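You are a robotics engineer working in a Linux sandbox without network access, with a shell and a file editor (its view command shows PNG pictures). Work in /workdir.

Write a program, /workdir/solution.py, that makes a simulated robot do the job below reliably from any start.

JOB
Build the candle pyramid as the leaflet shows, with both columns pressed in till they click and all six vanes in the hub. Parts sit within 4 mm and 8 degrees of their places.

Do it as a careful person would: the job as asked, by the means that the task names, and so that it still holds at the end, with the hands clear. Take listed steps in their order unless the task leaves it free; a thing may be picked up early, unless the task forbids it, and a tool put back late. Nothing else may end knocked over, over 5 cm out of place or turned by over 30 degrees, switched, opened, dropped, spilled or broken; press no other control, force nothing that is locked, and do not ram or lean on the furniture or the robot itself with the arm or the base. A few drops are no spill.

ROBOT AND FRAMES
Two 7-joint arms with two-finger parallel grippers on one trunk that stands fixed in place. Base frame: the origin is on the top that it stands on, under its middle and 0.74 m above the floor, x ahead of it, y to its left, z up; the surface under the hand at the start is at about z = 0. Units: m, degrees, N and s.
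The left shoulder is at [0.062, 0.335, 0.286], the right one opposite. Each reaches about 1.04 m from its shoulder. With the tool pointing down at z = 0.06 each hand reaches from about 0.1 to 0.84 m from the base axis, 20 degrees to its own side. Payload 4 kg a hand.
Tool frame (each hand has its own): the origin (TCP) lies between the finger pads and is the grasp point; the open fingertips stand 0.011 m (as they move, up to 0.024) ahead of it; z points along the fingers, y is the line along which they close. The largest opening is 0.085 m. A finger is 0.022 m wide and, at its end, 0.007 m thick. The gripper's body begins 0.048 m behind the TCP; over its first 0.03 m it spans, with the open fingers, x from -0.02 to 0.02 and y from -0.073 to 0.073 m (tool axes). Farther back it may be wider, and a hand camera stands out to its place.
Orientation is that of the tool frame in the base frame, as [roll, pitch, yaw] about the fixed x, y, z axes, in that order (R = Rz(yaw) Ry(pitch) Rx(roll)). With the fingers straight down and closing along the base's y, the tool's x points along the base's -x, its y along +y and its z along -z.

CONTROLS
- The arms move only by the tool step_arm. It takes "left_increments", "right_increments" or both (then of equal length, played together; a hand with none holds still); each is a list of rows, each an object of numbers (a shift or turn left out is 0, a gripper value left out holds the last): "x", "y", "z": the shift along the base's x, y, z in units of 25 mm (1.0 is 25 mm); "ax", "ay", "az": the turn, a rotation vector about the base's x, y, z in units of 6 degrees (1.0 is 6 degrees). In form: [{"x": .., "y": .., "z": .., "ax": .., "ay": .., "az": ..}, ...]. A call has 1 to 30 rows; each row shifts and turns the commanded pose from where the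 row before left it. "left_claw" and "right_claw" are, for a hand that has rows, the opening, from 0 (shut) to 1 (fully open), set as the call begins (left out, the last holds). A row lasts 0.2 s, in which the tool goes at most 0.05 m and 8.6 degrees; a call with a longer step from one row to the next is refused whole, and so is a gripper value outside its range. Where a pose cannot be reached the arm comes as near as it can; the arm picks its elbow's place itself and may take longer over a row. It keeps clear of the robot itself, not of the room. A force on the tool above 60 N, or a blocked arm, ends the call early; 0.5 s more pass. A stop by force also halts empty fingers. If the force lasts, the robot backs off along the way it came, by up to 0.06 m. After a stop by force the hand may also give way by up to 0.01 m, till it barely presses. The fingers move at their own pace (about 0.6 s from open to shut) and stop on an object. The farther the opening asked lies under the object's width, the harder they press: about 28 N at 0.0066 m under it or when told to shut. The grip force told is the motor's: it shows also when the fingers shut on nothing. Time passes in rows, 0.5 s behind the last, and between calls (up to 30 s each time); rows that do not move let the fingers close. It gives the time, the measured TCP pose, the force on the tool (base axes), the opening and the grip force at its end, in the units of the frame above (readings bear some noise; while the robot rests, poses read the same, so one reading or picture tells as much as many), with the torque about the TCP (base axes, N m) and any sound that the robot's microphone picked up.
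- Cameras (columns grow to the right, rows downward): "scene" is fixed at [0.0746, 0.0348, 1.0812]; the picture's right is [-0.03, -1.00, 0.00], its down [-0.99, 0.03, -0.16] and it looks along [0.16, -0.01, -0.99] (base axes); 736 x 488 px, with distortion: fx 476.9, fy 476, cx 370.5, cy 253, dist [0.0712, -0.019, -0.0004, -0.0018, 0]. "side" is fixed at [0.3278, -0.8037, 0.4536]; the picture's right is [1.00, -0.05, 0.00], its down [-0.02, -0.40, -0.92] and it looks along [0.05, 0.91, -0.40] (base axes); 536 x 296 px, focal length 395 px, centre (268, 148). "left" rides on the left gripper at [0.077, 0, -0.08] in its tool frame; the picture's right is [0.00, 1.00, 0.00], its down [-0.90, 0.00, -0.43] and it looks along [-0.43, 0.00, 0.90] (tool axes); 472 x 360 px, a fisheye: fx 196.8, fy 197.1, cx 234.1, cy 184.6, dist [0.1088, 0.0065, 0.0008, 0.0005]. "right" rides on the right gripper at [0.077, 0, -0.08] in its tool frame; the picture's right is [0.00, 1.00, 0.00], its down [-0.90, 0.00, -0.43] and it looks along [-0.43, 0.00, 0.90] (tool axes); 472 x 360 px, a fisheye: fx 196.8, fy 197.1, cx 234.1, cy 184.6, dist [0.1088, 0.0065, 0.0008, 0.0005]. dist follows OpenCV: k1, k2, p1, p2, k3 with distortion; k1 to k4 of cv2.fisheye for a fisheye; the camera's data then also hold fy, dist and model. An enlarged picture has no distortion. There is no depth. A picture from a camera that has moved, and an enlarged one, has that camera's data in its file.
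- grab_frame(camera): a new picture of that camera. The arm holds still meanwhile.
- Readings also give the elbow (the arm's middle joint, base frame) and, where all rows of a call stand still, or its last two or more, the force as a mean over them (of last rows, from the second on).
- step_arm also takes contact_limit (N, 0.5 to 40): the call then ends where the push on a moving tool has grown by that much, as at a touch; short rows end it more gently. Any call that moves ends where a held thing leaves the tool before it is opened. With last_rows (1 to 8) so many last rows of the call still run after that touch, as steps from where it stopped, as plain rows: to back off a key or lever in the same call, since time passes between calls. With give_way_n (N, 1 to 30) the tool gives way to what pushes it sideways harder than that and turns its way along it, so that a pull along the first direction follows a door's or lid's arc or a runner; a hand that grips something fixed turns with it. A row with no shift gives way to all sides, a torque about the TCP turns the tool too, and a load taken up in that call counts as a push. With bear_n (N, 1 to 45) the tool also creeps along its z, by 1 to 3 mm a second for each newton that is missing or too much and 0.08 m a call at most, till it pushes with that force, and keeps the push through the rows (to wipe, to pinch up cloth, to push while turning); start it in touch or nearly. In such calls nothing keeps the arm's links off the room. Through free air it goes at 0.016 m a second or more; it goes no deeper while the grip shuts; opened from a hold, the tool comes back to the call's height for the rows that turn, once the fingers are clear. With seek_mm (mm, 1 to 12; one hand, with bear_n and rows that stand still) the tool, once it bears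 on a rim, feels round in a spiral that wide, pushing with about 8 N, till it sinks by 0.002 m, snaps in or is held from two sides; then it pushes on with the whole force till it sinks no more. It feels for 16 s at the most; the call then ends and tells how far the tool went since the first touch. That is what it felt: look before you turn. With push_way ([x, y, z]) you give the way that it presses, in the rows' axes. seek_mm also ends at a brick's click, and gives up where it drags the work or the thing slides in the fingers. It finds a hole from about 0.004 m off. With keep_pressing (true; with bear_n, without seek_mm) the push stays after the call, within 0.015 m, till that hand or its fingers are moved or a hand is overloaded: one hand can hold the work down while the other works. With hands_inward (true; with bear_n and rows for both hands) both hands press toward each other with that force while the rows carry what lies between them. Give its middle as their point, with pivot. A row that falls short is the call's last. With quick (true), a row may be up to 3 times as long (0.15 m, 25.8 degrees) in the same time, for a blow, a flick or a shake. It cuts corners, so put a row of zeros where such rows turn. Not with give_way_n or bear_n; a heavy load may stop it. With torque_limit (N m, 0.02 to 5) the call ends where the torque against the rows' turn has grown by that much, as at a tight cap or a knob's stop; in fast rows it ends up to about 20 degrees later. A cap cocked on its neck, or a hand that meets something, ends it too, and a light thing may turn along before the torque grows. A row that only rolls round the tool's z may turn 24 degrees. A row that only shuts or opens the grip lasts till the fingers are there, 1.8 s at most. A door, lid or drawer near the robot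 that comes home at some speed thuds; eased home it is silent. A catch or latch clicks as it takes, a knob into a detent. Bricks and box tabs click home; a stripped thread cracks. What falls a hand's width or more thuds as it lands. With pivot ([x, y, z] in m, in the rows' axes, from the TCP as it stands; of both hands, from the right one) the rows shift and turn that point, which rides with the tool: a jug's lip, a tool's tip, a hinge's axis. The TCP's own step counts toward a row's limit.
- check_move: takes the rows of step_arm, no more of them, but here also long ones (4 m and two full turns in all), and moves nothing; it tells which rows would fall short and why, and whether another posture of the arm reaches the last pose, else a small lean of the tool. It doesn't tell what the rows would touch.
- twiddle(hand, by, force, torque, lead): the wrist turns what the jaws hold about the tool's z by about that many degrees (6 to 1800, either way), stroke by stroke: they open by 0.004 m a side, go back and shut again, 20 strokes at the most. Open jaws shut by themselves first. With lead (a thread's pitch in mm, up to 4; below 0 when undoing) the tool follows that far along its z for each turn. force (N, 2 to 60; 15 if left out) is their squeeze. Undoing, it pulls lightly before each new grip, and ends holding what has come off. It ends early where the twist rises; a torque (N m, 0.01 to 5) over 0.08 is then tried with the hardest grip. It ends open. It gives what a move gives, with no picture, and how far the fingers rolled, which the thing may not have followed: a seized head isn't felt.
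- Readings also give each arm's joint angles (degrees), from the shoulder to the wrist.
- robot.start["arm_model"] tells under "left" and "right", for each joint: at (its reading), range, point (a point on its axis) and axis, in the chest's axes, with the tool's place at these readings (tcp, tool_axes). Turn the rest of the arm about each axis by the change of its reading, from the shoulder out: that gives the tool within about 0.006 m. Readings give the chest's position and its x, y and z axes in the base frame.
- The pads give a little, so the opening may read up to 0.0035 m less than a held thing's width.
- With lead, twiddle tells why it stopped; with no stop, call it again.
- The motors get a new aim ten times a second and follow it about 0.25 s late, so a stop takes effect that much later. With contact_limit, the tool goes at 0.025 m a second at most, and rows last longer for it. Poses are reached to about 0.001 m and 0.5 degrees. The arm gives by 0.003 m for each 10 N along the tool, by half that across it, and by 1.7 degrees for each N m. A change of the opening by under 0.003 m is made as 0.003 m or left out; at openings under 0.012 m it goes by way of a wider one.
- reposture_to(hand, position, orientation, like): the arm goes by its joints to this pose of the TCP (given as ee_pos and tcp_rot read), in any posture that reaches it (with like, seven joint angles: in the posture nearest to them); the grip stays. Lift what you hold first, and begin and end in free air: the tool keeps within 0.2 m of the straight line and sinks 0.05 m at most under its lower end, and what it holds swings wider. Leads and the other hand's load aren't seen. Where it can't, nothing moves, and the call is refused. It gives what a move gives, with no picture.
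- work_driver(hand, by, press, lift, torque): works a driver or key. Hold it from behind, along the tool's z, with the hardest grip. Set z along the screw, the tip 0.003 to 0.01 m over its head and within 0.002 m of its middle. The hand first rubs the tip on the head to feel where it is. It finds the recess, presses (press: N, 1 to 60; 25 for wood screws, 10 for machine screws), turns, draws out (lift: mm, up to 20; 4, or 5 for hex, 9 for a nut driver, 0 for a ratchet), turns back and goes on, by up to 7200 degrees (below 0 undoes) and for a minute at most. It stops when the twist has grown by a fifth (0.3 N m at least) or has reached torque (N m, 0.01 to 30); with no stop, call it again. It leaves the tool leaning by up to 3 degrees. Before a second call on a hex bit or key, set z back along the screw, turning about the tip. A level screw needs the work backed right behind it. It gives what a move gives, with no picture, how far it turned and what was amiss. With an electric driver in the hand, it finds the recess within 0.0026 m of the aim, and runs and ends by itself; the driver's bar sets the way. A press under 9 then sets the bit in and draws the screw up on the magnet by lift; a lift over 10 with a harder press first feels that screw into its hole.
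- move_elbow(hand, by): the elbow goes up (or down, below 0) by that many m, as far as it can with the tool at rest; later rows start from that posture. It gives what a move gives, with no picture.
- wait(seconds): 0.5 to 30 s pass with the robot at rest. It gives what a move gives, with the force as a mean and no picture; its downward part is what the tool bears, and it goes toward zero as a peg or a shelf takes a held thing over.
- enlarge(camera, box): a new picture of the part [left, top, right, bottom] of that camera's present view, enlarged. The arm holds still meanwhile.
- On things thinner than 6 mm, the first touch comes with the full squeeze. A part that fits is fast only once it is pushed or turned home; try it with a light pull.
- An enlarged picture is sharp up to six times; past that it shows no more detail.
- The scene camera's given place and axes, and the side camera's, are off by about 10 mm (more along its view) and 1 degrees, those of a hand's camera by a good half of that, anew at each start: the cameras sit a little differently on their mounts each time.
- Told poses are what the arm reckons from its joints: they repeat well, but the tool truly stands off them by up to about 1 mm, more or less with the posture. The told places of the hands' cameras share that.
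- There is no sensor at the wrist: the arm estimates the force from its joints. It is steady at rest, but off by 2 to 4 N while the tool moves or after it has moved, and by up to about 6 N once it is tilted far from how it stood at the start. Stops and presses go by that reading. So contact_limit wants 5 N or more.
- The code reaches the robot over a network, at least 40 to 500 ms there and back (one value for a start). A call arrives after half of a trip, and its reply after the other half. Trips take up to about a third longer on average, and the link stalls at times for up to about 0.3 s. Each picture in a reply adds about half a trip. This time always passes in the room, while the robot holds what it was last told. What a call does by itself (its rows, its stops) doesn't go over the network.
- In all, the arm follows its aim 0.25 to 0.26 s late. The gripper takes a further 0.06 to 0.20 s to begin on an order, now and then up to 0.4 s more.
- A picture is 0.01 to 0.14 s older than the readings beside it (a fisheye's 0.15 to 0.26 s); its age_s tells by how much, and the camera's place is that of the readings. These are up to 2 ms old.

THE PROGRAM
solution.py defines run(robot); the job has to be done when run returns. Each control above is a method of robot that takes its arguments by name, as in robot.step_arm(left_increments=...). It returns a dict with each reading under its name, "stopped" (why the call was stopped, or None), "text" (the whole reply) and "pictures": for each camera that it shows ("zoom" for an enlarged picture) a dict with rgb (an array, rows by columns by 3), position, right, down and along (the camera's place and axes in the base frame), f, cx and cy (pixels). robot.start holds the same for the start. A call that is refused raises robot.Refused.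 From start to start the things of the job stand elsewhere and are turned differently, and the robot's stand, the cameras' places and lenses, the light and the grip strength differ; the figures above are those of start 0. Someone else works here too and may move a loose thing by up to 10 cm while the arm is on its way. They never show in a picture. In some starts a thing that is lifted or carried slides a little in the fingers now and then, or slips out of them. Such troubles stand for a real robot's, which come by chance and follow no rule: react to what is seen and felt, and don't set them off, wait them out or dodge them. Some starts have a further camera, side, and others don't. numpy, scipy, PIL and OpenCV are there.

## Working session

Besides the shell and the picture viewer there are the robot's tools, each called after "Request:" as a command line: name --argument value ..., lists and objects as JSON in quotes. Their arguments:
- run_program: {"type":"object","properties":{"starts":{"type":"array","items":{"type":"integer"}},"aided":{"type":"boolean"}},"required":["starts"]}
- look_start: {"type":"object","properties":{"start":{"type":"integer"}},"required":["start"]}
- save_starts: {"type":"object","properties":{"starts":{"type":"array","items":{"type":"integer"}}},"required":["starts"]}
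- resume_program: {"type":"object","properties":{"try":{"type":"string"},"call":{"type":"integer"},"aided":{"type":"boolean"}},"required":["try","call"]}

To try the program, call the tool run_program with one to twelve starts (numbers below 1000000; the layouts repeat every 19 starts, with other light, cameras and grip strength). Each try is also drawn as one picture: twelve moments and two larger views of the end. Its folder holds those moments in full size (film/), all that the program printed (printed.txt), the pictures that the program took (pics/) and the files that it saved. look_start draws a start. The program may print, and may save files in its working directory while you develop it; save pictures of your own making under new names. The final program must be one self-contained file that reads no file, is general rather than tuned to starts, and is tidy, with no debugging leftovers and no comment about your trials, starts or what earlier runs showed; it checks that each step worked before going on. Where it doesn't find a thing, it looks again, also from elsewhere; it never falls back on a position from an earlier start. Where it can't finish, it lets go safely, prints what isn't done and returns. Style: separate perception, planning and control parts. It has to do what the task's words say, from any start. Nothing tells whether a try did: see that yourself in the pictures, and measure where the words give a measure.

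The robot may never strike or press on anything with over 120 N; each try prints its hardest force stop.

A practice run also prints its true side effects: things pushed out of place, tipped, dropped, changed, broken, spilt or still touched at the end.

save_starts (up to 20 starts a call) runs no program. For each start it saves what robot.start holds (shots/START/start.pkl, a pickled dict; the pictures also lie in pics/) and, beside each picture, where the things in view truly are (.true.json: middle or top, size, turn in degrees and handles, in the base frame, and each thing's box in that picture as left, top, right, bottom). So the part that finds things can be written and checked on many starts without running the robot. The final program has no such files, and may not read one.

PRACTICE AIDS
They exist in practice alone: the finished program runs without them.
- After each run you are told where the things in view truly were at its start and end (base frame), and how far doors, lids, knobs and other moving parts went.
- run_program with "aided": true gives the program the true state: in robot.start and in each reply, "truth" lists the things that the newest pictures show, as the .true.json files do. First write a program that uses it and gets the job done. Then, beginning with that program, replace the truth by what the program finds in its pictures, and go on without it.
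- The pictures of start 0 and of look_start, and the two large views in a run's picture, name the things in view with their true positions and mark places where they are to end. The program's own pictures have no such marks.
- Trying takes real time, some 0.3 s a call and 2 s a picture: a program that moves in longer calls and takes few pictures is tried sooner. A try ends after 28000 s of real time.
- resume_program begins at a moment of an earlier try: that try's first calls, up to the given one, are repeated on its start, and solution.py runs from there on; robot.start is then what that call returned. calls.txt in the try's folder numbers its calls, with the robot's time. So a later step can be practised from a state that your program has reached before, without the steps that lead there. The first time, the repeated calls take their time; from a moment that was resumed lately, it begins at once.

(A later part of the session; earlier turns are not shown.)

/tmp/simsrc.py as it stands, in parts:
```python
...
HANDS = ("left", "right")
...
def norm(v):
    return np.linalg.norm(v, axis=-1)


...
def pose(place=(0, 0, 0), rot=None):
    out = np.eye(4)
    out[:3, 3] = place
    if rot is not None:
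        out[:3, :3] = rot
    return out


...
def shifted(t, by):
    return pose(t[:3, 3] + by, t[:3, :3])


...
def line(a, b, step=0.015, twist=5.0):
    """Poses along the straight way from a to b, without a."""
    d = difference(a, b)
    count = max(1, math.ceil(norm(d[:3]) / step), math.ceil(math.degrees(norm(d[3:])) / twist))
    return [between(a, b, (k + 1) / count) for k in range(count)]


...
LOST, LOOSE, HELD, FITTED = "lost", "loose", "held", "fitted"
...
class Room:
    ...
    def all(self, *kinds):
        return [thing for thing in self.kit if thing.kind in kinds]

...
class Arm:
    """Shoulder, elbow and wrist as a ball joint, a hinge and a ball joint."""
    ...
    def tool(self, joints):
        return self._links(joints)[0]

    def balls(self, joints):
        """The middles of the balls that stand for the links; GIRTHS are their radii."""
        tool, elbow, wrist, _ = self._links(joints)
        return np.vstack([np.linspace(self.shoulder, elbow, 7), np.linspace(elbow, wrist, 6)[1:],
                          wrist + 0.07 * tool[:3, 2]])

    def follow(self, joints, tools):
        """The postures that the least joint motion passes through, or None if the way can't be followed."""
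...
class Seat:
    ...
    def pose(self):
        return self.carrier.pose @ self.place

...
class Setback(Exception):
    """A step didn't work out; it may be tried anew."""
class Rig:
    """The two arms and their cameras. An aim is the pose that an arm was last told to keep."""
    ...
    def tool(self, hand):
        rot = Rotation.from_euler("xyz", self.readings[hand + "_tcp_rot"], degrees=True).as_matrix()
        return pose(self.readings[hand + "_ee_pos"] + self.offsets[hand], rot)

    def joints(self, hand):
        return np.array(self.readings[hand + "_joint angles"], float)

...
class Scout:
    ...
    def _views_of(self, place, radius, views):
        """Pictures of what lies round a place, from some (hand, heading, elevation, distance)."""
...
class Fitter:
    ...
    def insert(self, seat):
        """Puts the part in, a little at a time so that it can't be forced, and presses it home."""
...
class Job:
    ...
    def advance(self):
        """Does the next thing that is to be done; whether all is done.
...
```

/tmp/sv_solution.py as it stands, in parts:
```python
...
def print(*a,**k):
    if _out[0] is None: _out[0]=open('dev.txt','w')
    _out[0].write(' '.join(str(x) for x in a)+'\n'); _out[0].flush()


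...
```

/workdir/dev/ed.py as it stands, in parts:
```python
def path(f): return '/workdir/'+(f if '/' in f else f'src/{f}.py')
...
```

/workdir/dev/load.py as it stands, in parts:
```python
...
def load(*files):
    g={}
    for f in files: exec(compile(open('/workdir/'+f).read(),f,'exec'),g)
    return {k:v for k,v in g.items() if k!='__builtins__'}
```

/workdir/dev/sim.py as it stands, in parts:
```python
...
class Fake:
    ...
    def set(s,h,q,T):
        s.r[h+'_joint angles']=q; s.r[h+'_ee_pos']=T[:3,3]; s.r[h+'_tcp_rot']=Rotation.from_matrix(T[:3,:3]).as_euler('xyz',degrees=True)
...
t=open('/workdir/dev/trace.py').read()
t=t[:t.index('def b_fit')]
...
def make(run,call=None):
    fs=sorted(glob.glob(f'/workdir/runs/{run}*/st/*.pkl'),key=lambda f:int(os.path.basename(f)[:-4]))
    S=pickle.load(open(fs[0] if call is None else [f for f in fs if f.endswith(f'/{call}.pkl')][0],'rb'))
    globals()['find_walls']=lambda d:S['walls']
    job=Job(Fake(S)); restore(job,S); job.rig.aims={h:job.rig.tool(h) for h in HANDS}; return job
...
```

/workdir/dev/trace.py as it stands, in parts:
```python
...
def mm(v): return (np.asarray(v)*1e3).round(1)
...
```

```bash
cd /workdir; sed -n 384,397p runs/019_start52/dev.txt | cut -c1-700; cat > /tmp/t1.py <<'E'
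import sys; sys.path.insert(0,'/workdir/dev')
from sim import *
import sim
job=make('019_start52',842); rig=job.rig
_c=Rig.call
def call(s,name,**a):
    q0={h:s.joints(h) for h in HANDS}
    r=_c(s,name,**a)
    for h in HANDS:
        if np.abs(q0[h]-s.joints(h)).max()>.01:
            B=s.arms[h].balls(s.joints(h))
            print('   call',sim.CALLS[0],name,h,len(a.get(h+'_increments',[])),mm(s.tool(h)[:3,3]),s.joints(h).round(0),'elbow',mm(B[6]),'wall',[mm(min(o-B@n-Arm.GIRTHS)) for n,o in job.room.walls])
    return r
Rig.call=call
try: job.advance()
except Setback as e: print(e)
E
cd dev; python3 /tmp/t1.py
```

```text
PLAN t1527 c842 vane [363.8 277.3  12. ] lean 87 left Spot cost 40/216 tilt 10 side 42 cpu 214
 confirm 0.86 [-0.1  0.5 -0. ] 2.2 pic 212
 picked t1558 c851 opening 10.1
 meas l sup 0.94 0.00 0.00 part [-0.5  2.1 -0.   0.4 -0.3  0.1] guide [0. 0. 0. 0. 0. 0.] off [ 1.1  0.4 68.4] 0.5 pic 213
  >> call 860 step_arm t=1588 stopped in row 20 (left hand): the arm was blocked (upper arm on something outside); the commanded pose is now the measured one ['the left upper arm leant on something, up to 69 N', 'hardest press of base, trunk or arm so far: 68 N', 'stopped in row 20 (left hand): the arm was blocked (upper arm on something outside); the commanded pose is now the measured one']
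Setback: the left hand didn't arrive: stopped in row 20 (left hand): the arm was blocked (upper arm on something outside); the commanded pose is now the measured one.

PLAN t1588 c860 vane [ 201.3 -259.8   78.9] lean 50 right Seat cost 10/98 tilt 50 side 45 cpu 217
  >> call 861 step_arm t=1593 None ['the left upper arm leant on something, up to 20 N', 'hardest press of base, trunk or arm so far: 68 N']
  >> call 862 step_arm t=1594 None ['the left upper arm leant on something, up to 10 N', 'hardest press of base, trunk or arm so far: 68 N']
 confirm 0.04 [0. 0. 0.] 0.0 pic 214
 LOSE vane loose [ 201.3 -259.8   78.9]
Setback: the vane isn't where it was.
  >> call 864 step_arm t=1595 None ['the left upper arm leant on something, up to 10 N', 'hardest press of base, trunk or arm so far: 68 N']

PLAN t1527 c842 vane [363.8 277.3  12. ] lean 87 left Spot cost 40/216 tilt 10 side 42 cpu 16
   call 843 step_arm left 14 [338.6 253.6  75.4] [ 27.  23.   0. 135.  27.  23. -93.] elbow [208.7 255.5 672.1] wall [np.float64(372.0), np.float64(42.8)]
   call 846 step_arm left 11 [341.9 259.6  38. ] [ 30.  30.   6. 137.  32.  14. -97.] elbow [245.2 224.3 648.4] wall [np.float64(368.7), np.float64(42.8)]
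   call 847 step_arm left 5 [342.5 260.7  31.1] [ 30.  32.   7. 137.  32.  12. -98.] elbow [251.6 217.7 643. ] wall [np.float64(368.1), np.float64(42.8)]
   call 849 step_arm left 8 [342.5 260.7  61.1] [ 26.  26.   2. 136.  29.  20. -94.] elbow [224.9 248.3 664. ] wall [np.float64(368.1), np.float64(42.8)]
   call 850 step_arm left 16 [342.4 260.9 430. ] [ 17.  -4.  -7.  89.  10.  94. -65.] elbow [ 29.6 339.4 705.2] wall [np.float64(368.2), np.float64(31.4)]
   call 851 reposture_to left 0 [ 232.3 -192.4  430.3] [ 44.  17. -58.  85.  51.  68.  26.] elbow [147.5 246.5 688.7] wall [np.float64(526.3), np.float64(42.8)]
   call 852 step_arm left 15 [ 206.8 -235.3  101.5] [ 65.  46. -39. 109.  97.  54. -31.] elbow [190.   54.1 575.6] wall [np.float64(483.8), np.float64(42.8)]
   call 853 step_arm left 8 [ 206.8 -235.3   43.5] [ 67.  54. -36. 109. 106.  55. -40.] elbow [195.   18.9 534.8] wall [np.float64(478.8), np.float64(42.8)]
   call 854 step_arm left 9 [ 206.8 -235.3   31.5] [ 67.  55. -36. 109. 107.  55. -42.] elbow [196.   12.1 525.4] wall [np.float64(477.8), np.float64(42.8)]
   call 856 step_arm left 20 [ 197.2 -226.8  139.9] [ 64.  41. -41. 109.  91.  55. -27.] elbow [181.1  79.6 601.4] wall [np.float64(492.8), np.float64(42.8)]
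 settled to (-34, 9)
```

```bash
cd /workdir; cat > /tmp/t2.py <<'E'
import sys; sys.path.insert(0,'/workdir/dev')
from sim import *
import sim
job=make('019_start52',842); rig=job.rig
for i in (211,212,213,214):
    p=pickle.load(open(f'/workdir/runs/019_start52/lg/{i}.pkl','rb')); print(i,p['call'],p['hand'],p['q']['left'],mm(p['T']['left'][:3,3]))
p=pickle.load(open(f'/workdir/runs/019_start52/lg/213.pkl','rb'))
F=rig.robot; T=p['T']['left']; q=p['q']['left']; arm=rig.arms['left']
path=arm.follow(q,line(T,shifted(T,-.07*Z))+line(shifted(T,-.07*Z),shifted(T,.04*Z)))
F.set('left',path[-1],arm.tool(path[-1])); F.r['left_opening']=.015; rig.readings.update(F.r); rig.aims['left']=rig.tool('left')
v=[t for t in job.room.all('vane') if t.state==LOOSE][0]; print(mm(v.middle)); v.pose=shifted(v.pose,[.2013,-.2598,.0789]-v.middle)
_c=Rig.call
def call(s,name,**a):
    q0={h:s.joints(h) for h in HANDS}
    if name=='enlarge': raise Setback('pic')
    for h in HANDS:
        if h+'_increments' in a:
            T=s.tool(h); q=q0[h]
            for k,r in enumerate(a[h+'_increments']):
                N=pose(T[:3,3]+.025*np.array([r.get(k,0) for k in 'xyz']),Rotation.from_rotvec([6*r.get(k,0) for k in('ax','ay','az')],degrees=True).as_matrix()@T[:3,:3]); q=s.arms[h].follow(q,line(T,N))[-1]; T=N
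                B=s.arms[h].balls(q); print('      ',k+1,mm(T[:3,3]),q.round(0),'elbow',mm(B[6]),'wall',mm(min(job.room.walls[1][1]-B@job.room.walls[1][0]-Arm.GIRTHS)))
    r=_c(s,name,**a); print(name,list(a)); return r
Rig.call=call
place=np.array([.2013,-.2598,0])
print({h:abs(norm(rig.arms[h].shoulder[:2] - place[:2]) - 0.35) for h in HANDS})
try: job.scout._views_of(place,.17,[('right',-120,66,.42)])
except Setback as e: print(e)
E
cd dev; python3 /tmp/t2.py
```

```text
211 842 left [  12.3   -2.6    6.2  104.2   -2.    76.8 -125.9] [355.9 286.4 334.1]
212 845 left [ 26.3  23.2   0.4 135.3  26.7  23.2 -92.8] [339.1 254.1  75.7]
213 855 left [ 67.1  46.3 -35.4 107.9  96.1  51.7 -31.5] [ 206.5 -234.6  101.5]
214 863 right [-25.8  15.7 -60.7  85.7  14.1  85.8 100.6] [412.6 200.  365.9]
[363.8 277.3  12. ]
{'left': np.float64(0.25641574023107283), 'right': np.float64(0.19208847413820604)}
       1 [ 205.1 -229.   154.5] [ 65.  39. -38. 108.  87.  52. -23.] elbow [171.   91.5 614.1] wall 42.8
       2 [ 202.2 -217.6  179.9] [ 64.  35. -40. 109.  83.  52. -19.] elbow [166.3 113.9 630.7] wall 42.8
       3 [ 198.4 -203.3  211.8] [ 62.  30. -42. 109.  78.  53. -15.] elbow [159.4 143.1 649.3] wall 42.8
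       4 [ 195.4 -191.9  237.3] [ 60.  26. -44. 109.  73.  53. -11.] elbow [152.9 167.1 662.4] wall 42.8
       5 [ 193.9 -186.2  250. ] [ 59.  25. -45. 109.  71.  53.  -9.] elbow [149.2 179.3 668.3] wall 42.8
       6 [ 201.1 -173.6  253.5] [ 56.  23. -46. 110.  68.  52.  -5.] elbow [150.1 194.5 673.7] wall 42.8
       7 [ 215.4 -148.5  260.6] [ 50.  19. -48. 111.  62.  49.   2.] elbow [148.9 224.5 683.2] wall 42.8
       8 [ 233.3 -117.2  269.5] [ 41.  15. -51. 112.  52.  46.  14.] elbow [141.6 259.8 692.4] wall 42.8
       9 [251.2 -85.8 278.4] [ 30.  11. -54. 113.  41.  45.  28.] elbow [127.8 290.  699. ] wall 42.8
       10 [269.1 -54.5 287.3] [ 20.   7. -56. 112.  29.  45.  44.] elbow [108.4 312.2 703.3] wall 42.8
       11 [287.  -23.1 296.1] [ 11.   4. -56. 111.  18.  47.  59.] elbow [ 87.2 324.5 705.5] wall 42.8
       12 [304.9   8.3 305. ] [  5.   2. -53. 110.   9.  51.  73.] elbow [ 71.7 328.9 706.3] wall 41.8
       13 [322.8  39.6 313.9] [  0.   1. -50. 107.   4.  56.  83.] elbow [ 65.9 329.9 706.4] wall 40.9
       14 [340.7  71.  322.7] [ -3.   1. -47. 104.   2.  61.  91.] elbow [ 68.9 330.4 706.3] wall 40.4
       15 [358.6 102.4 331.6] [ -6.   3. -45. 101.   2.  67.  96.] elbow [ 78.7 331.8 706. ] wall 38.9
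       16 [376.5 133.7 340.5] [ -8.   5. -43.  97.   2.  72. 101.] elbow [ 93.5 334.8 705.1] wall 35.9
       17 [394.3 165.1 349.4] [-10.   7. -41.  93.   4.  78. 104.] elbow [112.  339.3 703.1] wall 31.4
       18 [408.7 190.2 356.5] [-12.  10. -40.  89.   6.  82. 106.] elbow [128.9 343.9 700.5] wall 26.8
       19 [415.8 202.7 360. ] [-12.  11. -39.  87.   7.  85. 108.] elbow [137.8 346.5 698.8] wall 24.3
       20 [415.8 202.7 360. ] [-12.  11. -39.  87.   7.  85. 108.] elbow [137.8 346.5 698.8] wall 24.3
step_arm ['left_increments']
 park left True t1532 c843
       1 [ 415.7 -608.2  360.4] [-38.  19.  -0.  74.   0.  87.  -5.] elbow [ 167.7 -414.6  683.6] wall 702.8
       2 [ 415.7 -608.2  360.4] [-38.  19.  -0.  74.   0.  87.  -5.] elbow [ 167.7 -414.6  683.6] wall 702.8
step_arm ['right_increments']
reposture_to ['hand', 'position', 'like', 'orientation']
       1 [ 197.8 -265.8  334.3] [  22.  -24.    0.  119.   -2.   83. -142.] elbow [ -99.7 -394.1  669.8] wall 658.2
       2 [ 197.8 -265.8  334.3] [  22.  -24.    0.  119.   -2.   83. -142.] elbow [ -99.7 -394.1  669.8] wall 658.2
step_arm ['right_increments']
pic
```

```bash
cd /workdir; cat src/b_shapes_core.py src/c_kit.py
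```

```text
# ======================================================================================================================
# Shapes: things are unions of convex solids, with holes marked on their faces
# ======================================================================================================================

OUTLINE, CREASE, RIM = 0, 1, 2


def near_rays(eye, points, centre, radius):
    """Which of the rays from an eye to some points meet a ball."""
    rays = points - eye
    share = np.clip(rays @ (centre - eye) / (rays * rays).sum(1), 0, 1)
    return np.flatnonzero(norm(eye + share[:, None] * rays - centre) < radius)


class Solid:
    """The convex hull of some points."""

    def __init__(self, points, colour):
        self.colour = colour
        self.hull = ConvexHull(points)
        self.corners = self.hull.points[self.hull.vertices]
        self.planes = self.hull.equations[np.unique(self.hull.equations.round(5), axis=0, return_index=True)[1]]
        self.middle = (self.corners.min(0) + self.corners.max(0)) / 2
        self.radius = norm(self.corners - self.middle).max()

    def edges(self):
        """Both ends of each edge, and the normals of the faces that meet there."""
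        hull = self.hull
        face, corner = np.nonzero(hull.neighbors > np.arange(len(hull.neighbors))[:, None])
        one, other = hull.equations[face, :3], hull.equations[hull.neighbors[face, corner], :3]
        ends = [hull.points[hull.simplices[face, (corner + k) % 3]] for k in (1, 2)]
        real = (one * other).sum(1) < 0.9999
        return ends[0][real], ends[1][real], one[real], other[real]

    def hides(self, eye, points, margin):
        """Which points lie behind this solid, grown by the margin."""
        near = near_rays(eye, points, self.middle, self.radius + abs(margin))
        hidden = np.zeros(len(points), bool)
        if len(near):
            start = self.planes[:, :3] @ eye + self.planes[:, 3] - margin
            rate = (points[near] - eye) @ self.planes[:, :3].T
            cross = -start / np.where(np.abs(rate) < 1e-12, 1e-12, rate)
            enter = np.where(rate < 0, cross, 0).max(1)
            hidden[near] = enter < np.where(rate >= 0, cross, 1).min(1)
        return hidden


def turned(profile, colour, at=(0, 0), sides=36):
    """A solid turned about z from a convex profile of (radius, height) in millimetres."""
    points = np.vstack([ring(r, sides, z=z) for r, z in profile])
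    return Solid((points + [at[0], at[1], 0]) * MM, colour)


def rounded(radius, middle, low, high, count=9, stretch=1.0):
    """The profile of a ball between two latitudes."""
    return [(radius * math.cos(a), middle + stretch * radius * math.sin(a))
            for a in np.radians(np.linspace(low, high, count))]


def prism(outline, low, high, colour, frame=np.eye(4)):
    """A solid from a convex outline in x and y and two heights, in millimetres."""
    points = [(x, y, z) for x, y in outline for z in (low, high)]
    return Solid(carry(frame, np.array(points) * MM), colour)


def oblong(length, width, corner=0.0):
    """The outline of a rectangle with round corners."""
    return [(math.copysign(length / 2 - corner, x) + corner * x, math.copysign(width / 2 - corner, y) + corner * y)
            for x, y, _ in ring(1, 24, 7.5)]


def block(xs, ys, zs, colour="dark"):
    return prism(list(itertools.product(xs, ys)), *zs, colour)


def round_hole(x, y, z, width, way=1):
    """A hole's rim in millimetres, and whether it opens along z or against it."""
    return (ring(width / 2, 24, z=z) + [x, y, 0]) * MM, way


def square_hole(x, y, z, width, yaw=0.0):
    return (ring(width / math.sqrt(2), 4, 45 + yaw, z) + [x, y, 0]) * MM, 1


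class Shape:
    """A rigid thing, with points along all edges that a camera may see."""

    def __init__(self, name, solids, holes=(), spacing=0.7 * MM):
        self.name, self.solids, self.holes = name, solids, holes
        self.corners = np.vstack([solid.corners for solid in solids])
        self.middle = (self.corners.min(0) + self.corners.max(0)) / 2
        self.radius = norm(self.corners - self.middle).max()
        lines = []
        for index, solid in enumerate(solids):
            a, b, one, other = solid.edges()
            lines.append((a, b, one, other, one + other, np.full(len(a), index)))
        for rim, way in holes:
            face, following = np.tile(way * Z, (len(rim), 1)), np.roll(rim, 1, 0)
            lines.append((rim, following, face, face, (rim + following) / 2 - rim.mean(0), np.full(len(rim), -1)))
        a, b, one, other, outward, owner = (np.concatenate(column) for column in zip(*lines))
        counts = np.ceil(norm(b - a) / spacing).astype(int)
        line = np.repeat(np.arange(len(a)), counts)
        share = (np.arange(len(line)) - np.repeat(np.cumsum(counts) - counts, counts) + 0.5) / counts[line]
        self.points = a[line] + share[:, None] * (b - a)[line]
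        self.tangents, self.outward, self.owner = unit(b - a)[line], unit(outward)[line], owner[line]
        self.faces = one[line], other[line]
        self.sharp = ((one * other).sum(1) < math.cos(math.radians(50)))[line]

    def candidates(self, eye):
        """The edge points that face an eye, and their kinds."""
        rays = eye - self.points
        one, other = ((face * rays).sum(1) > 0 for face in self.faces)
        kinds = np.where(self.owner < 0, RIM, np.where(one != other, OUTLINE, CREASE))
        index = np.flatnonzero((one != other) | (one & other & (self.sharp | (self.owner < 0))))
        return index, kinds[index]

    def hides(self, eye, points, margin):
        hidden = np.zeros(len(points), bool)
        if len(near_rays(eye, points, self.middle, self.radius + abs(margin))):
            for solid in self.solids:
                hidden |= solid.hides(eye, points, margin)
        return hidden

    def holds(self, points, margin):
        """Which points lie inside the shape, grown by the margin."""
        return np.any([(points @ s.planes[:, :3].T + s.planes[:, 3]).max(1) < margin for s in self.solids], 0)

    def visible(self, where, eye, blockers, centre, radius):
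        """The share of the edges near a centre that face an eye and are in its plain view."""
        back = inverse(where)
        points = self.points[self.candidates(carry(back, eye))[0]]
        points = points[norm(points - carry(back, centre)) < radius]
        points = points[::max(1, len(points) // 80)]
        points = carry(where, points[~self.hides(carry(back, eye), points, -0.04 * MM)])
        hidden = np.zeros(len(points), bool)
        for other, place in blockers:
            if len(near_rays(eye, centre[None], carry(place, other.middle), other.radius + radius)):
                back = inverse(place)
                hidden |= other.hides(carry(back, eye), carry(back, points), 0.7 * MM)
        return (~hidden).sum() / max(len(points), 1)

    def skin(self):
        """Points all over the surface, a few millimetres apart."""
        spacing, chance = max(2 * MM, self.radius / 40), np.random.default_rng(0)
        found = [self.corners, self.points]
        for solid in self.solids:
            triangles = solid.hull.points[solid.hull.simplices]
            areas = norm(np.cross(triangles[:, 1] - triangles[:, 0], triangles[:, 2] - triangles[:, 0])) / 2
            drawn = chance.choice(len(areas), int(3 * areas.sum() / spacing ** 2), p=areas / areas.sum())
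            found.append(np.einsum("nk,nkd->nd", chance.dirichlet([1, 1, 1], len(drawn)), triangles[drawn]))
        return thinned(np.vstack(found), spacing)


# ======================================================================================================================
# Shapes of the kit and of the gripper, in millimetres. A part's z is its axis in the pyramid.
# ======================================================================================================================

BASE_TOP, COLUMN_REACH, CUPS = 16.0, 64.0, list(itertools.product((45.0, -45.0), (53.6, -53.6)))
COLUMN_HEAD, COLUMN_TOP, COLUMN_PEG = 126.5, 146.5, 10.0
DISC_TOP, DISC_REACH, SHAFT_TOP, FIGURE_PEG = 29.0, 25.0, 190.0, 7.0
BAR_TOP, HUB_TOP, HUB_REACH, VANE_PEG = 10.0, 21.8, 18.0, 12.3
BEARING_TOP, BEARING_DEPTH, CUP_TOP, CUP_DEPTH, KNOB_DEPTH, HUB_DEPTH = 22.0, 18.0, 29.0, 13.0, 10.0, 16.0


def pin(width, low, high, colour, chamfer=0.7):
    r = width / 2
    return turned([(r - chamfer, low), (r, low + chamfer), (r, high - chamfer), (r - chamfer, high)], colour, sides=24)


def base_shape():
    solids = [turned([(89.8, 0), (89.8, BASE_TOP)], "wood", sides=72), turned([(10, BASE_TOP), (10, BEARING_TOP)], "brass")]
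    holes = [round_hole(0, 0, BEARING_TOP, 9.2)] + [round_hole(side * COLUMN_REACH, 0, BASE_TOP, 8.6) for side in (1, -1)]
    for at in CUPS:
        solids += [turned([(15, BASE_TOP), (15, 18)], "brass", at), turned([(10, 18), (10, CUP_TOP)], "brass", at)]
        holes.append(round_hole(*at, CUP_TOP, 15.6))
    return Shape("base", solids, holes)


def column_shape():
    beads = [turned(rounded(9.2, z, -45, 45, 7, 0.95), "red") for z in (31.0, 96.0)]
    return Shape("column", [pin(8, -COLUMN_PEG, 1, "wood"), turned([(9, 0), (9, 15), (6.4, 21)], "wood"),
                            turned([(6.4, 20), (6.4, 107)], "wood"), *beads,
                            turned([(6.4, 105), (9, 111), (9, COLUMN_HEAD)], "wood"),
                            pin(6, COLUMN_HEAD - 1, COLUMN_TOP, "wood", 1.0)])


def turntable_shape():
    solids = [pin(6, 0, SHAFT_TOP, "steel"), turned([(38, 21), (38, DISC_TOP)], "white", sides=48),
              turned([(3.5, 86), (7, 90), (7, 109.5), (3.5, 113.5)], "wood")]
    return Shape("turntable", solids, [round_hole(x, y, DISC_TOP, 6.6) for x, y, _ in ring(DISC_REACH, 3)])


def tree_shape():
    tiers = [[(10.6, 16.2), (10.6, 18.1), (5.3, 26.4)], [(8.5, 26.4), (8.5, 28.3), (4.3, 36.5)],
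             [(6.4, 36.5), (6.4, 38.5), (1.1, 53.3)]]
    return Shape("tree", [pin(6, 0, 8, "wood"), turned([(7.4, FIGURE_PEG), (7.4, 16.2)], "bark"),
                          *(turned(tier, "green") for tier in tiers)])


def toadstool_shape():
    return Shape("toadstool", [pin(6, 0, 8, "wood"), turned([(7.4, FIGURE_PEG), (5.8, 27)], "white"),
                               turned([(10.6, 27)] + rounded(10.6, 27.4, 0, 80, 7, 0.73), "red")])


def vane_shape():
    blade = [(x, side * width) for x, width in ((23.9, 6.95), (80.6, 20.1), (88.7, 12.1)) for side in (1, -1)]
    return Shape("vane", [block((-4.05, 30.5), (-3.97, 3.97), (0, 9.4), "wood"),
                          block((-3.9, 3.9), (-3.75, 3.75), (-VANE_PEG, 0), "wood"),
                          prism(blade, -1.6, 0, "wood", pose([0, 0, 5.5 * MM], turn(X, 30)))])


SHAPES = {shape.name: shape for shape in (
    base_shape(), column_shape(), turntable_shape(), tree_shape(), toadstool_shape(), vane_shape(),
    Shape("candle", [turned([(5.8, 0), (7, 1.3), (7, 55.5), (1.5, 60.3)], "red")]),
    Shape("bar", [prism(oblong(152, 24, 8), 0, BAR_TOP, "wood")],
          [round_hole(x, 0, z, width, way) for x, width in ((-COLUMN_REACH, 6.9), (0, 7.5), (COLUMN_REACH, 6.9))
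           for z, way in ((BAR_TOP, 1), (0, -1))]),
    Shape("knob", [turned(rounded(9.4, 7.6, -54, 85, 13), "red")], [round_hole(0, 0, 0, 7.5, -1)]),
    Shape("hub", [turned([(27.35, 0), (27.9, 0.55), (27.9, HUB_TOP - 0.55), (27.35, HUB_TOP)], "red", sides=48)],
          [square_hole(x, y, HUB_TOP, 8.8, 60 * k) for k, (x, y, _) in enumerate(ring(HUB_REACH, 6))]
          + [round_hole(0, 0, 0, 7.5, -1)]),
    Shape("holder", [prism(oblong(190, 215, 4), 0, 18, "brown")]),
    Shape("rack", [prism(oblong(200, 70, 4), 0, 21, "brown")],
          [square_hole(x, y, 21, 9.5) for x in (-70, 0, 70) for y in (-20, 20)]))}

KIT = {"base": 1, "holder": 1, "rack": 1, "turntable": 1, "hub": 1, "bar": 1, "column": 2, "vane": 6, "candle": 4,
       "tree": 2, "toadstool": 1, "knob": 2}
HOLE_PERIODS = {"base": 180, "turntable": 120, "hub": 60}
OUTLINE_PERIODS = {"holder": 180, "rack": 180, "bar": 180, "vane": 360}
RESTS = {"base": [(0, 0)], "holder": [(0, 0)], "rack": [(0, 0)], "turntable": [(0, 0), (0, 31), (0, 103)],
         "hub": [(0, 0), (0, 180), (0, 90)], "bar": [(0, 0), (90, 0)], "column": [(0, 0), (0, 90)],
         "vane": [(-34, 9), (0, 0), (89, 0), (-89, 0), (150, 0)], "candle": [(0, 0), (0, 90)],
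         "tree": [(0, 0), (0, 99), (0, 72)], "toadstool": [(0, 0), (0, 81), (0, 180)], "knob": [(0, 0), (0, 180)]}


def resting(kind, roll, pitch, level=0.0):
    """The pose of a part that rests at some level, with its middle over the origin."""
    rot, shape = turn(Y, pitch) @ turn(X, roll), SHAPES[kind]
    return pose([*-(rot @ shape.middle)[:2], level - (shape.corners @ rot[2]).min()], rot)


BALL = Shape("ball", [turned(rounded(65, 0, -75, 75, 5), "white", sides=10)], spacing=0.05)
PILLAR = Shape("pillar", [turned([(53, 0), (53, 290)], "white", sides=12)], spacing=0.05)
MAST = Shape("mast", [turned([(50, 0), (50, 54), (36, 89)], "dark", sides=16), block((-110, 73), (-26, 26), (89, 107)),
                      Solid(np.vstack([ring(17, 8) + [x, 0, z] for x, z in ((-3, 107), (-125, 600))]) * MM, "dark")],
             spacing=0.004)
WIDEST = 0.085
MOUNT = pose([0.077, 0, -0.08], turn(Y, -25.5) @ turn(Z, 90))
FISHEYE = {"focal": np.array([196.8, 197.1]), "centre": np.array([234.1, 184.6]), "size": np.array([472, 360])}


def fisheye_pixels(seen):
    """Where points of a hand camera's frame lie in its plain picture."""
    angle = np.arctan2(norm(seen[..., :2]), seen[..., 2])[..., None]
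    return FISHEYE["centre"] + FISHEYE["focal"] * unit(seen[..., :2]) * (angle + 0.1088 * angle ** 3 + 0.0065 * angle ** 5)


def fingertip(opening):
    """How far the fingertips stand ahead of the TCP."""
    return math.sqrt(0.057 ** 2 - (opening / 2 - 0.0056) ** 2) - 0.0326


def gripper_blocks(opening):
    """The hand as rows of (x from, x to, y from, y to, z from, z to, rounding), mirrored in y; the camera is last."""
    half, tip = opening / 2 / MM, fingertip(opening) / MM
    return np.array([(-8, 8, half, half + 7, tip - 38, tip, 0),
                     (-11, 11, half, half + 7, tip - 38, tip - 3.2, 0),
                     (-7, 7, half, half + 13.5, tip - 38, tip - 6, 0),
                     (-20, 20, half, half + 33, tip - 55, tip - 37, 0),
                     (-20, 20, min(half, 10), 62 + 0.3 * half, -100, tip - 53, 0),
                     (-22, 22, 0, 45, -100, -48, 0),
                     (0, 0, 0, 0, -132, -90, 40),
                     (0, 0, 0, 0, -260, -132, 47),
                     (-55, -30, 0, 18, -123, -83, 0),
                     (30, 81, 0, 46, -173, -131, 0),
                     (30, 99, 0, 22, -125, -80, 0)]) * MM


@functools.lru_cache(maxsize=None)
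def _gripper_shape(millimetres, with_camera):
    solids = []
    for x0, x1, y0, y1, z0, z1, rounding in gripper_blocks(millimetres * MM)[:None if with_camera else -1] / MM:
        if rounding:
            solids.append(turned([(rounding, z0), (rounding, z1)], "dark", sides=12))
        else:
            solids += [block((x0, x1), (side * y0, side * y1), (z0, z1)) for side in (1, -1)]
    return Shape("gripper", solids, spacing=5 * MM)


def gripper_shape(opening, with_camera=True):
    return _gripper_shape(round(opening / MM), with_camera)


def hand_turn(side, tilt=0.0):
    """The tool pointing down with its camera toward a heading; a tilt leans the hand over to the camera's side."""
    return turn(Z, side) @ turn(Y, tilt) @ np.diag([1.0, -1.0, -1.0])
```

```bash
cd /workdir; cat src/f_find.py
```

```text
# ======================================================================================================================
# Perception 3: finding the parts by their colours, and checking them by their edges
# ======================================================================================================================

COLOURS = ("mat", "wood", "brown", "red", "green", "white")


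def ramp(value, low, high):
    return np.clip((value - low) / (high - low), 0, 1)


def mat_colour(pictures):
    """The mat's colour as one camera shows it."""
    rgb = np.vstack([picture.smooth[::4, ::4].reshape(-1, 3) for picture in pictures]) / Picture.GRAIN
    green = (rgb[:, 1] > 1.03 * rgb[:, 0]) & (rgb[:, 1] > 1.06 * rgb[:, 2]) & (rgb[:, 1] > 50)
    return np.median(rgb[green], 0) if green.any() else np.array([128.0, 150.0, 123.0])


def colour_shares(rgb, mat):
    """How much some colours look like each of COLOURS, from 0 to 1."""
    clipped = ramp(rgb.max(-1), 236, 250)
    red, green, blue = np.moveaxis(rgb * (np.array([0.85, 1, 0.82]) / mat).astype(np.float32), -1, 0)
    top = np.maximum(np.maximum(red, green), blue) + 0.03
    warm, yellow = (red - green) / top, (green - blue) / top
    scarlet = ramp(warm, 0.14, 0.26) * ramp(yellow - 0.3 * warm, 0.06, 0.0)
    timber = ramp(warm, -0.03, 0.04) * ramp(warm + yellow, 0.12, 0.24) * (1 - scarlet)
    pale = ramp(yellow - warm + 0.3 * (top - 1.2), -0.04, 0.08)
    fir = ramp(warm, -0.22, -0.32)
    return np.stack([ramp(warm, -0.03, -0.08) * (1 - fir) * ramp(yellow, 0.02, 0.08) * (1 - clipped),
                     np.maximum(timber * pale, clipped * (1 - scarlet) * ramp(warm, 0.2, 0.12)),
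                     timber * (1 - pale), scarlet, fir,
                     np.maximum(ramp(warm, -0.09, -0.04), clipped) * ramp(yellow + np.maximum(warm, 0), 0.26, 0.16)
                     * ramp(top, 0.25, 0.45)], -1)


class Volume:
    """The colours that some pictures show, on average, through each cell of a box over the mat."""

    CELL, LEVEL = 2.5 * MM, 5 * MM

    def __init__(self, pictures, mats, low, high, top=0.155):
        self.low, self.count = np.array(low[:2]), np.ceil((np.array(high[:2]) - low[:2]) / self.CELL).astype(int)
        self.heights = np.arange(0, top, self.LEVEL)
        images = []
        for picture in pictures:
            shares = colour_shares(picture.smooth / np.float32(Picture.GRAIN), mats[picture.hand])
            clear = ~picture.covered()[..., None]
            images.append((np.dstack([shares, clear]) * clear * 255).astype(np.uint8))
        self.colours = np.zeros((len(self.heights), *self.count, len(COLOURS)), np.uint8)
        self.free, self.seen = (np.zeros(self.colours.shape[:3], bool) for _ in range(2))
        for level, height in enumerate(self.heights):
            total = np.zeros((*self.count, len(COLOURS) + 1), np.uint16)
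            for picture, image in zip(pictures, images):
                flat = self._flatten(picture, image, height)
                total += flat
                self.free[level] |= flat[..., 0] > 200
            self.seen[level] = total[..., -1] > 200
            self.colours[level] = total[..., :-1] * np.float32(255) / np.maximum(total[..., -1:], 300)

    def _flatten(self, picture, image, height):
        """An image of a picture, laid on the cells of one level."""
        cells = np.array([[0, self.CELL, self.low[0]], [self.CELL, 0, self.low[1]], [0, 0, height], [0, 0, 1]])
        lens = np.array([[picture.focal, 0, picture.centre[0]], [0, picture.focal, picture.centre[1]], [0, 0, 1]])
        return cv2.warpPerspective(image, lens @ through(picture.chain)[:3] @ cells, self.count[::-1].tolist(),
                                   flags=cv2.INTER_LINEAR | cv2.WARP_INVERSE_MAP)

    def places(self, cells, height=0.0):
        return np.column_stack([self.low + cells * self.CELL, np.broadcast_to(height, len(cells))])

    def mat(self):
        """Points of the bare mat."""
        return self.places(np.argwhere(ndimage.binary_opening(self.colours[0, ..., 0] > 150, iterations=2)))

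    def share(self, cells, points, colours):
        """For each cell, how much some points round it show their colours."""
        steps = np.round(points / [self.CELL, self.CELL, self.LEVEL]).astype(int)
        x, y = (np.clip(cells[:, k, None] + steps[:, k], 0, self.count[k] - 1) for k in (0, 1))
        return self.colours[np.clip(steps[:, 2], 0, len(self.heights) - 1), x, y, colours] / np.float32(255)

    def propose(self, kind, most):
        """The poses in which the colours best match a kind of part, as (match, pose)."""
        found = []
        for roll, pitch in RESTS[kind]:
            period = 360 if pitch % 180 else OUTLINE_PERIODS.get(kind, 1)
            for level in (0.0,) if kind in ("base", "holder", "rack") else (0.0, 0.009, 0.018):
                found += self._match(SHAPES[kind], resting(kind, roll, pitch, level), period, most, 1 - 3 * level)
        return sorted(found, key=lambda entry: -entry[0])

    def _match(self, shape, rest, period, most, worth):
        inner, outer, colours, weights = template(shape, rest)
        key = np.flatnonzero(colours == np.bincount(colours).argmax())
        anchor = key[(norm(inner[key, :2]) - 0.01 * inner[key, 2]).argmin()]
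        level = min(round(inner[anchor, 2] / self.LEVEL), len(self.heights) - 1)
        stride = 1 if shape.radius < 0.03 else 2 if shape.radius < 0.11 else 3
        marks = np.argwhere(self.colours[level, ::stride, ::stride, colours[anchor]] > 90) * stride
        best, yaws = np.zeros(self.count, np.float32), np.zeros(self.count, np.float32)
        for yaw in np.arange(0, period, 15 if shape.radius < 0.03 else 7.5):
            inside, outside = inner @ turn(Z, yaw).T, outer @ turn(Z, yaw).T
            cells = np.clip(marks - np.round(inside[anchor, :2] / self.CELL).astype(int), 0, self.count - 1)
            cells = cells[self.share(cells, inside[::6], colours[::6]).mean(1) > 0.25]
            score = (self.share(cells, inside, colours) - 0.9 * self.share(cells, outside, colours)) @ weights
            better = score > best[tuple(cells.T)]
            best[tuple(cells[better].T)], yaws[tuple(cells[better].T)] = score[better], yaw
        peaks = np.argwhere((best > 0.2) & (best == ndimage.maximum_filter(best, 9)))
        peaks = peaks[np.argsort(-best[tuple(peaks.T)])[:most]]
        return [(worth * best[tuple(cell)], pose(place, turn(Z, yaws[tuple(cell)])) @ rest)
                for cell, place in zip(peaks, self.places(peaks))]

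    def clutter(self, known, walls):
        """Points on all that stands on the mat and is none of the known (shape, pose). Leaflets lean on the back wall."""
        places = self.places(np.argwhere(np.ones(self.count))).reshape(*self.count, 3)
        from_back, from_left = (offset - places @ normal for normal, offset in walls)
        taken = np.zeros(self.count, np.uint8)
        for shape, where in known:
            for solid in shape.solids:
                cells = (carry(where, solid.corners)[:, :2] - self.low) / self.CELL
                cv2.fillConvexPoly(taken, cv2.convexHull(cells[:, ::-1].round().astype(np.int32)), 1)
        ground = ~self.free[0] & self.seen[0] & (ndimage.distance_transform_edt(1 - taken) * self.CELL > 0.008)
        ground = ndimage.binary_opening(ground, np.ones((3, 3)))
        sheet = ndimage.uniform_filter(self.colours[0, ..., COLOURS.index("white")] / 255 * ground, 25) > 0.3
        sheet = np.maximum.accumulate(sheet & (from_back < 0.24), 0)
        ground |= ndimage.binary_erosion(sheet, iterations=8)
        paper = ndimage.binary_dilation(sheet, iterations=8) & ground
        tallest = np.where(paper, np.minimum(2.1 * self.CELL * np.cumsum(paper, 0) + 0.012, 0.28), 0.13)
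        carved = np.where(self.free.any(0), self.free.argmax(0) * self.LEVEL, 1.0)
        heights = ndimage.grey_opening(np.minimum(tallest, np.where(sheet, 1.0, carved)) * ground, 3)
        heights = ndimage.maximum_filter(heights, 2)[::2, ::2]
        full = heights[..., None] > np.arange(0, 0.29, self.LEVEL)
        inside = (np.minimum(from_back, from_left) > 0.012)[::2, ::2, None]
        cells = np.argwhere(full & ~ndimage.binary_erosion(full, border_value=1) & inside)
        return self.places(2 * cells[:, :2] - 0.5, (cells[:, 2] + 1) * self.LEVEL)


def template(shape, rest):
    """Points just inside and just outside a part's outline from above, with their colours and weights."""
    eye = carry(inverse(rest), 0.6 * Z)
    index, kinds = shape.candidates(eye)
    index = index[kinds == OUTLINE]
    index = index[::max(1, len(index) // 300)]
    index = index[~shape.hides(eye, shape.points[index], -0.04 * MM)]
    points, outward = carry(rest, shape.points[index]), unit(shape.outward[index] @ rest[:3, :3].T * [1, 1, 0])
    depth = np.clip(0.07 * shape.radius, 2.5 * MM, 6 * MM)
    inner, outer, owners = points - depth * outward, points + 1.5 * depth * outward, shape.owner[index]
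    keep = np.flatnonzero(~shape.hides(eye, carry(inverse(rest), outer * [1, 1, 0]), 0.5 * MM))
    keep = keep[::max(1, len(keep) // 36)]
    middles = carry(rest, [solid.middle for solid in shape.solids])
    inner, outer = np.vstack([inner[keep], middles]), np.vstack([outer[keep], outer[keep[np.arange(len(middles)) % len(keep)]]])
    names = [shape.solids[k].colour for k in [*owners[keep], *range(len(middles))]]
    usable = np.array([name in COLOURS for name in names]) & (inner[:, 2] < 0.15)
    colours = np.array([COLOURS.index(name) for name in itertools.compress(names, usable)])
    weights = 1 / np.sqrt(np.bincount(colours)[colours])
    return inner[usable], outer[usable], colours, weights / weights.sum()


def colour_support(sightings, mats):
    """How much the pictures show a shape's own colours just inside its outline."""
    shares = []
    for sighting in (s for s in sightings if len(s.points)):
        picture, shape = sighting.picture, sighting.shape
        names = [shape.solids[k].colour for k in shape.owner[sighting.index]]
        use = (sighting.kinds == OUTLINE) & np.isin(names, COLOURS)
        if use.any():
            inside = sighting.pixels[use] - sighting.normals[use] * max(2.0, 1.3 * MM * picture.focal / sighting.depth)
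            looks = colour_shares(picture.sample(inside[None])[0], mats[picture.hand])
            looks[:, 1:3] = np.maximum(looks[:, 1:3], 0.7 * looks[:, 2:0:-1])
            shares.append(looks[np.arange(use.sum()), [COLOURS.index(n) for n in itertools.compress(names, use)]])
    return float(np.concatenate(shares).mean()) if shares else 0.0


def best_spin(kind, guess, pictures, blockers):
    """A round part's pose, turned about its axis to where the pictures show its holes."""
    def agreement(angle):
        sightings = [Sighting(picture, SHAPES[kind], [guess @ spin(angle)], blockers) for picture in pictures]
        return sum(s.agreement(np.zeros((1, 2)))[0] * len(s.points) for s in sightings if s.trace() >= 12)
    return guess @ spin(max(np.arange(0, HOLE_PERIODS[kind], 4.0 if kind == "base" else 6.0), key=agreement))


def best_shift(sightings, thing, reach):
    """The shift of a thing, of up to reach along each axis, at which all pictures agree best with its edges."""
    steps = [np.arange(-(length // 0.002), length // 0.002 + 1) * 0.002 for length in reach]
    shifts, middle = np.stack(np.meshgrid(*steps), -1).reshape(-1, 3), thing.middle
    shifts = shifts[shifts[:, 2] >= min(0.0, -thing.corners[:, 2].min() - 2.5 * MM)]
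    scores = sum(s.agreement(s.picture.project(middle + shifts) - s.picture.project(middle)) * len(s.points)
                 for s in sightings)
    return shifts[scores.argmax()]


def floats(shape, where, others):
    """Whether a thing touches neither the mat nor any of some other (shape, pose)."""
    points = carry(where, shape.skin[::max(1, len(shape.skin) // 200)])
    return carry(where, shape.corners)[:, 2].min() > 3 * MM and not any(
        other.holds(carry(inverse(at), points), 3 * MM).any() for other, at in others
        if norm(carry(at, other.middle) - points[0]) < other.radius + 2 * shape.radius)


def examine(kind, guess, pictures, mats, blockers=(), reach=(7, 7, 9), twist=(8, 8, 10), spun=False):
    """Fits a part to pictures from afar, from a guess that is off by up to reach in mm and by about the twist.

    Its score tells how well edges and colours bear it out.
    """
    shape, middle = SHAPES[kind], carry(guess, SHAPES[kind].middle)
    sightings = [Sighting(picture, shape, [guess], blockers) for picture in pictures
                 if picture.shows(picture.project(middle), -shape.radius * picture.focal)]
    sightings = sorted((s for s in sightings if s.trace() >= 12), key=lambda s: -len(s.points))[:6]
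    if not sightings:
        return Thing(kind, guess)
    guess = shifted(guess, best_shift(sightings, Thing(kind, guess), np.array(reach) * MM))
    pictures = [sighting.picture for sighting in sightings]
    place = Unknown(guess @ pose(shape.middle), np.array(reach) / 2, twist)
    sightings = [Sighting(picture, shape, [place, pose(-shape.middle)], blockers) for picture in pictures]
    support = fit(sightings, [place], rounds=(6, 4.5, 3.5, 2.5))
    found = place.value @ pose(-shape.middle)
    if kind in HOLE_PERIODS and not spun and support > 0.25:
        return examine(kind, best_spin(kind, found, pictures[:3], blockers), pictures, mats, blockers, reach, twist, True)
    return Thing(kind, found, support * min(1.0, 0.2 + colour_support(sightings, mats)) * (1 - 0.2 * floats(shape, found, blockers)))


def levelled(thing):
    """The pose of a thing stood upright on the mat, if it nearly is so; else None."""
    lift = thing.middle[2] - thing.shape.middle[2]
    if thing.kind != "vane" and lean(thing.pose) < (25 if thing.kind == "knob" else 9) and lift < 2.5 * MM:
        rot = turn_onto(thing.pose[:3, 2], Z) @ thing.pose[:3, :3]
        return pose((thing.middle - rot @ thing.shape.middle) * [1, 1, 0], rot)
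    return None


def polish(thing, pictures, mats, blockers):
    """Tries a vane the other way up and turned guesses for what fits poorly; what nearly stands on the mat is stood up."""
    chance = np.random.default_rng(0)
    if thing.kind == "vane":
        flipped = examine("vane", thing.pose @ pose(0.0096 * Z, turn(X, 180)), pictures, mats, blockers)
        thing = max(thing, flipped, key=lambda t: t.score + 0.03 * t.pose[2, 2])
    for _ in range(10):
        if thing.score < 0.68:
            about = thing.pose @ pose(thing.shape.middle)
            step = np.concatenate([np.zeros(3), chance.normal(0, min(0.25, 0.007 / thing.shape.radius), 3)])
            guess = nudged(about, step) @ pose(-thing.shape.middle)
            thing = max(thing, examine(thing.kind, guess, pictures, mats, blockers), key=lambda t: t.score)
    guess = levelled(thing)
    if guess is not None and not any(shape.holds(carry(inverse(at), guess[None, :3, 3]), MM) for shape, at in blockers):
        standing = examine(thing.kind, guess, pictures, mats, blockers, (4, 4, 0.2), (0.1, 0.1, 5))
        if standing.score > 0.6 * thing.score:
            return replace(standing, score=max(standing.score, thing.score))
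    lowest = thing.corners[:, 2].min()
    return replace(thing, pose=shifted(thing.pose, -lowest * Z)) if abs(lowest) < 2.5 * MM else thing


def overlap(one, other):
    """Whether two things can't both be where they are."""
    if norm(one.middle - other.middle) > one.shape.radius + other.shape.radius:
        return False
    for a, b in ((one, other), (other, one)):
        points = carry(inverse(b.pose) @ a.pose, a.shape.skin[::max(1, len(a.shape.skin) // 200)])
        if b.shape.holds(points, 1.5 * MM).mean() > 0.33:
            return True
    return False


def best_of(things, wanted, known):
    """The best things, up to so many of each wanted kind, that stand neither in each other nor in the known ones."""
    kept = []
    for thing in sorted(things, key=lambda t: -t.score):
        if (sum(k.kind == thing.kind for k in kept) < wanted[thing.kind] and thing.corners[:, 2].min() > -4 * MM
                and not any(overlap(thing, k) for k in known + kept)):
            kept.append(thing)
    return kept


def find_parts(volume, pictures, mats, wanted, known, lost):
    """Up to so many things of each wanted kind that the pictures show besides the known ones, some perhaps where lost."""
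    blockers = [(thing.shape, thing.pose) for thing in known]
    found = [examine(thing.kind, thing.pose, pictures, mats, blockers) for thing in lost if thing.pose is not None]
    for kind, count in wanted.items():
        tried, others = [], known + [thing for thing in found if thing.score > 0.6]
        blockers = [(thing.shape, thing.pose) for thing in others]
        proposals = volume.propose(kind, count + 4)
        for match, guess in proposals:
            hunch = Thing(kind, guess)
            rivals = [(m, t) for m, t in tried if norm(t.middle - hunch.middle) < 0.02]
            sure = [t for _, t in tried if t.score > 0.7]
            if (len(rivals) >= 4 or any(match < 0.65 * m for m, _ in rivals) or len(tried) > 5 * count + 10
                    or (len(sure) >= 2 * count and match < 0.5 * proposals[0][0])
                    or any(overlap(hunch, other) for other in others)):
                continue
            tried.append((match, examine(kind, guess, pictures, mats, blockers)))
        found += [thing for _, thing in tried if thing.score > 0.25]
    found = best_of(found, wanted, known)
    found = [polish(thing, pictures, mats, [(t.shape, t.pose) for t in known + found if t is not thing]) for thing in found]
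    return best_of([thing for thing in found if thing.score > 0.45], wanted, known)


def best_turn(carrier, riders, pictures, blockers):
    """The angle by which a carrier has turned about its axis, going by the edges of itself and its riders."""
    def agreement(angle):
        move = carrier.pose @ spin(angle) @ inverse(carrier.pose)
        sightings = [Sighting(picture, thing.shape, [move @ thing.pose], blockers)
                     for picture in pictures for thing in (carrier, *riders)]
        return sum(s.agreement(np.zeros((1, 2)))[0] * len(s.points) for s in sightings if s.trace() >= 12)
    rough = max(np.arange(-180.0, 180.0, 6.0), key=lambda angle: agreement(angle) * (1 - 0.0002 * abs(angle)))
    return max(rough + np.arange(-3.0, 3.1, 1.5), key=agreement)


class Places:
    """Unknown poses for some things of the pyramid and for all that carries them, each on its carrier.

    Each is as doubtful as its play makes it, in mm and in degrees.
    """

    PLAY = {"base": ((1.5, 1.5, 0.5), (0.1, 0.1, 1)), "column": (0.3, (0.4, 0.4, 0.1)),
            "turntable": (0.4, (1.5, 1.5, 8)), "hub": (0.5, (1.5, 1.5, 8))}

    def __init__(self, things):
        self.unknowns = {}
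        for thing in self.under(things):
            back = inverse(thing.carrier.pose) if thing.seat else np.eye(4)
            place = Unknown(back @ (thing.seat.nearest(thing.pose) if thing.seat else thing.pose), *self.PLAY[thing.kind])
            place.value, self.unknowns[thing] = back @ thing.pose, place

    @staticmethod
    def under(things):
        return list(dict.fromkeys(link for thing in things for link in thing.lineage))

    def chain(self, thing):
        return [self.unknowns[link] for link in thing.lineage]

    def fit(self, room, guides, pictures, reach, also=(), unknowns=(), part=None):
        """Fits some guides and what carries them to pictures, from up to reach off, along with some more sightings.

        What is seen well is moved in the room. Gives the support of the guides, and that of all the things.
        """
        things, hidden_by = self.under(guides), [(part.shape, part.pose)] if part else []
        sightings = {thing: [Sighting(picture, thing.shape, self.chain(thing), room.blockers(thing, part) + hidden_by)
                             for picture in pictures] for thing in things}
        before, everything = {thing: self.unknowns[thing].value for thing in things}, sum(sightings.values(), [])
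        for sighting in everything:
            sighting.slide(reach)
        fit([*also, *everything], [*unknowns, *map(self.unknowns.get, things), *(p.wobble for p in pictures)])
        for thing in things:
            if support_of(everything) > SEEN:
                self.unknowns[thing].keep()
                room.move(thing, through(self.chain(thing)))
            else:
                self.unknowns[thing].value = before[thing]
        return support_of([s for guide in guides for s in sightings[guide]]), support_of(everything)


def calibrate(pictures, things):
    """Fits each hand's camera mount and each arm's offset to pictures of big things; mends the pictures' chains."""
    lenses = {hand: Unknown(inverse(MOUNT), 6, 0.7) for hand in HANDS}
    offsets = {hand: Unknown(np.eye(4), 0.7, 0.001) for hand in HANDS}
    places = [Unknown(thing.pose, (6, 6, 0.2), (0.03, 0.03, 4)) for thing in things]
    for picture in pictures:
        picture.chain = [picture.wobble, lenses[picture.hand], picture.chain[2], offsets[picture.hand]]
    sightings = [Sighting(picture, thing.shape, [place]) for picture in pictures for thing, place in zip(things, places)]
    sightings = [s for s in sightings if s.trace() > 60]
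    unknowns = [*lenses.values(), *offsets.values(), *places, *{s.picture.wobble: 0 for s in sightings}]
    fit(sightings, unknowns, 0.016, (7, 5, 4))
    support = fit(sightings, unknowns)
    for thing, place in zip(things, places):
        thing.pose = place.value
    return lenses, {hand: -offset.value[:3, 3] for hand, offset in offsets.items()}, support
```

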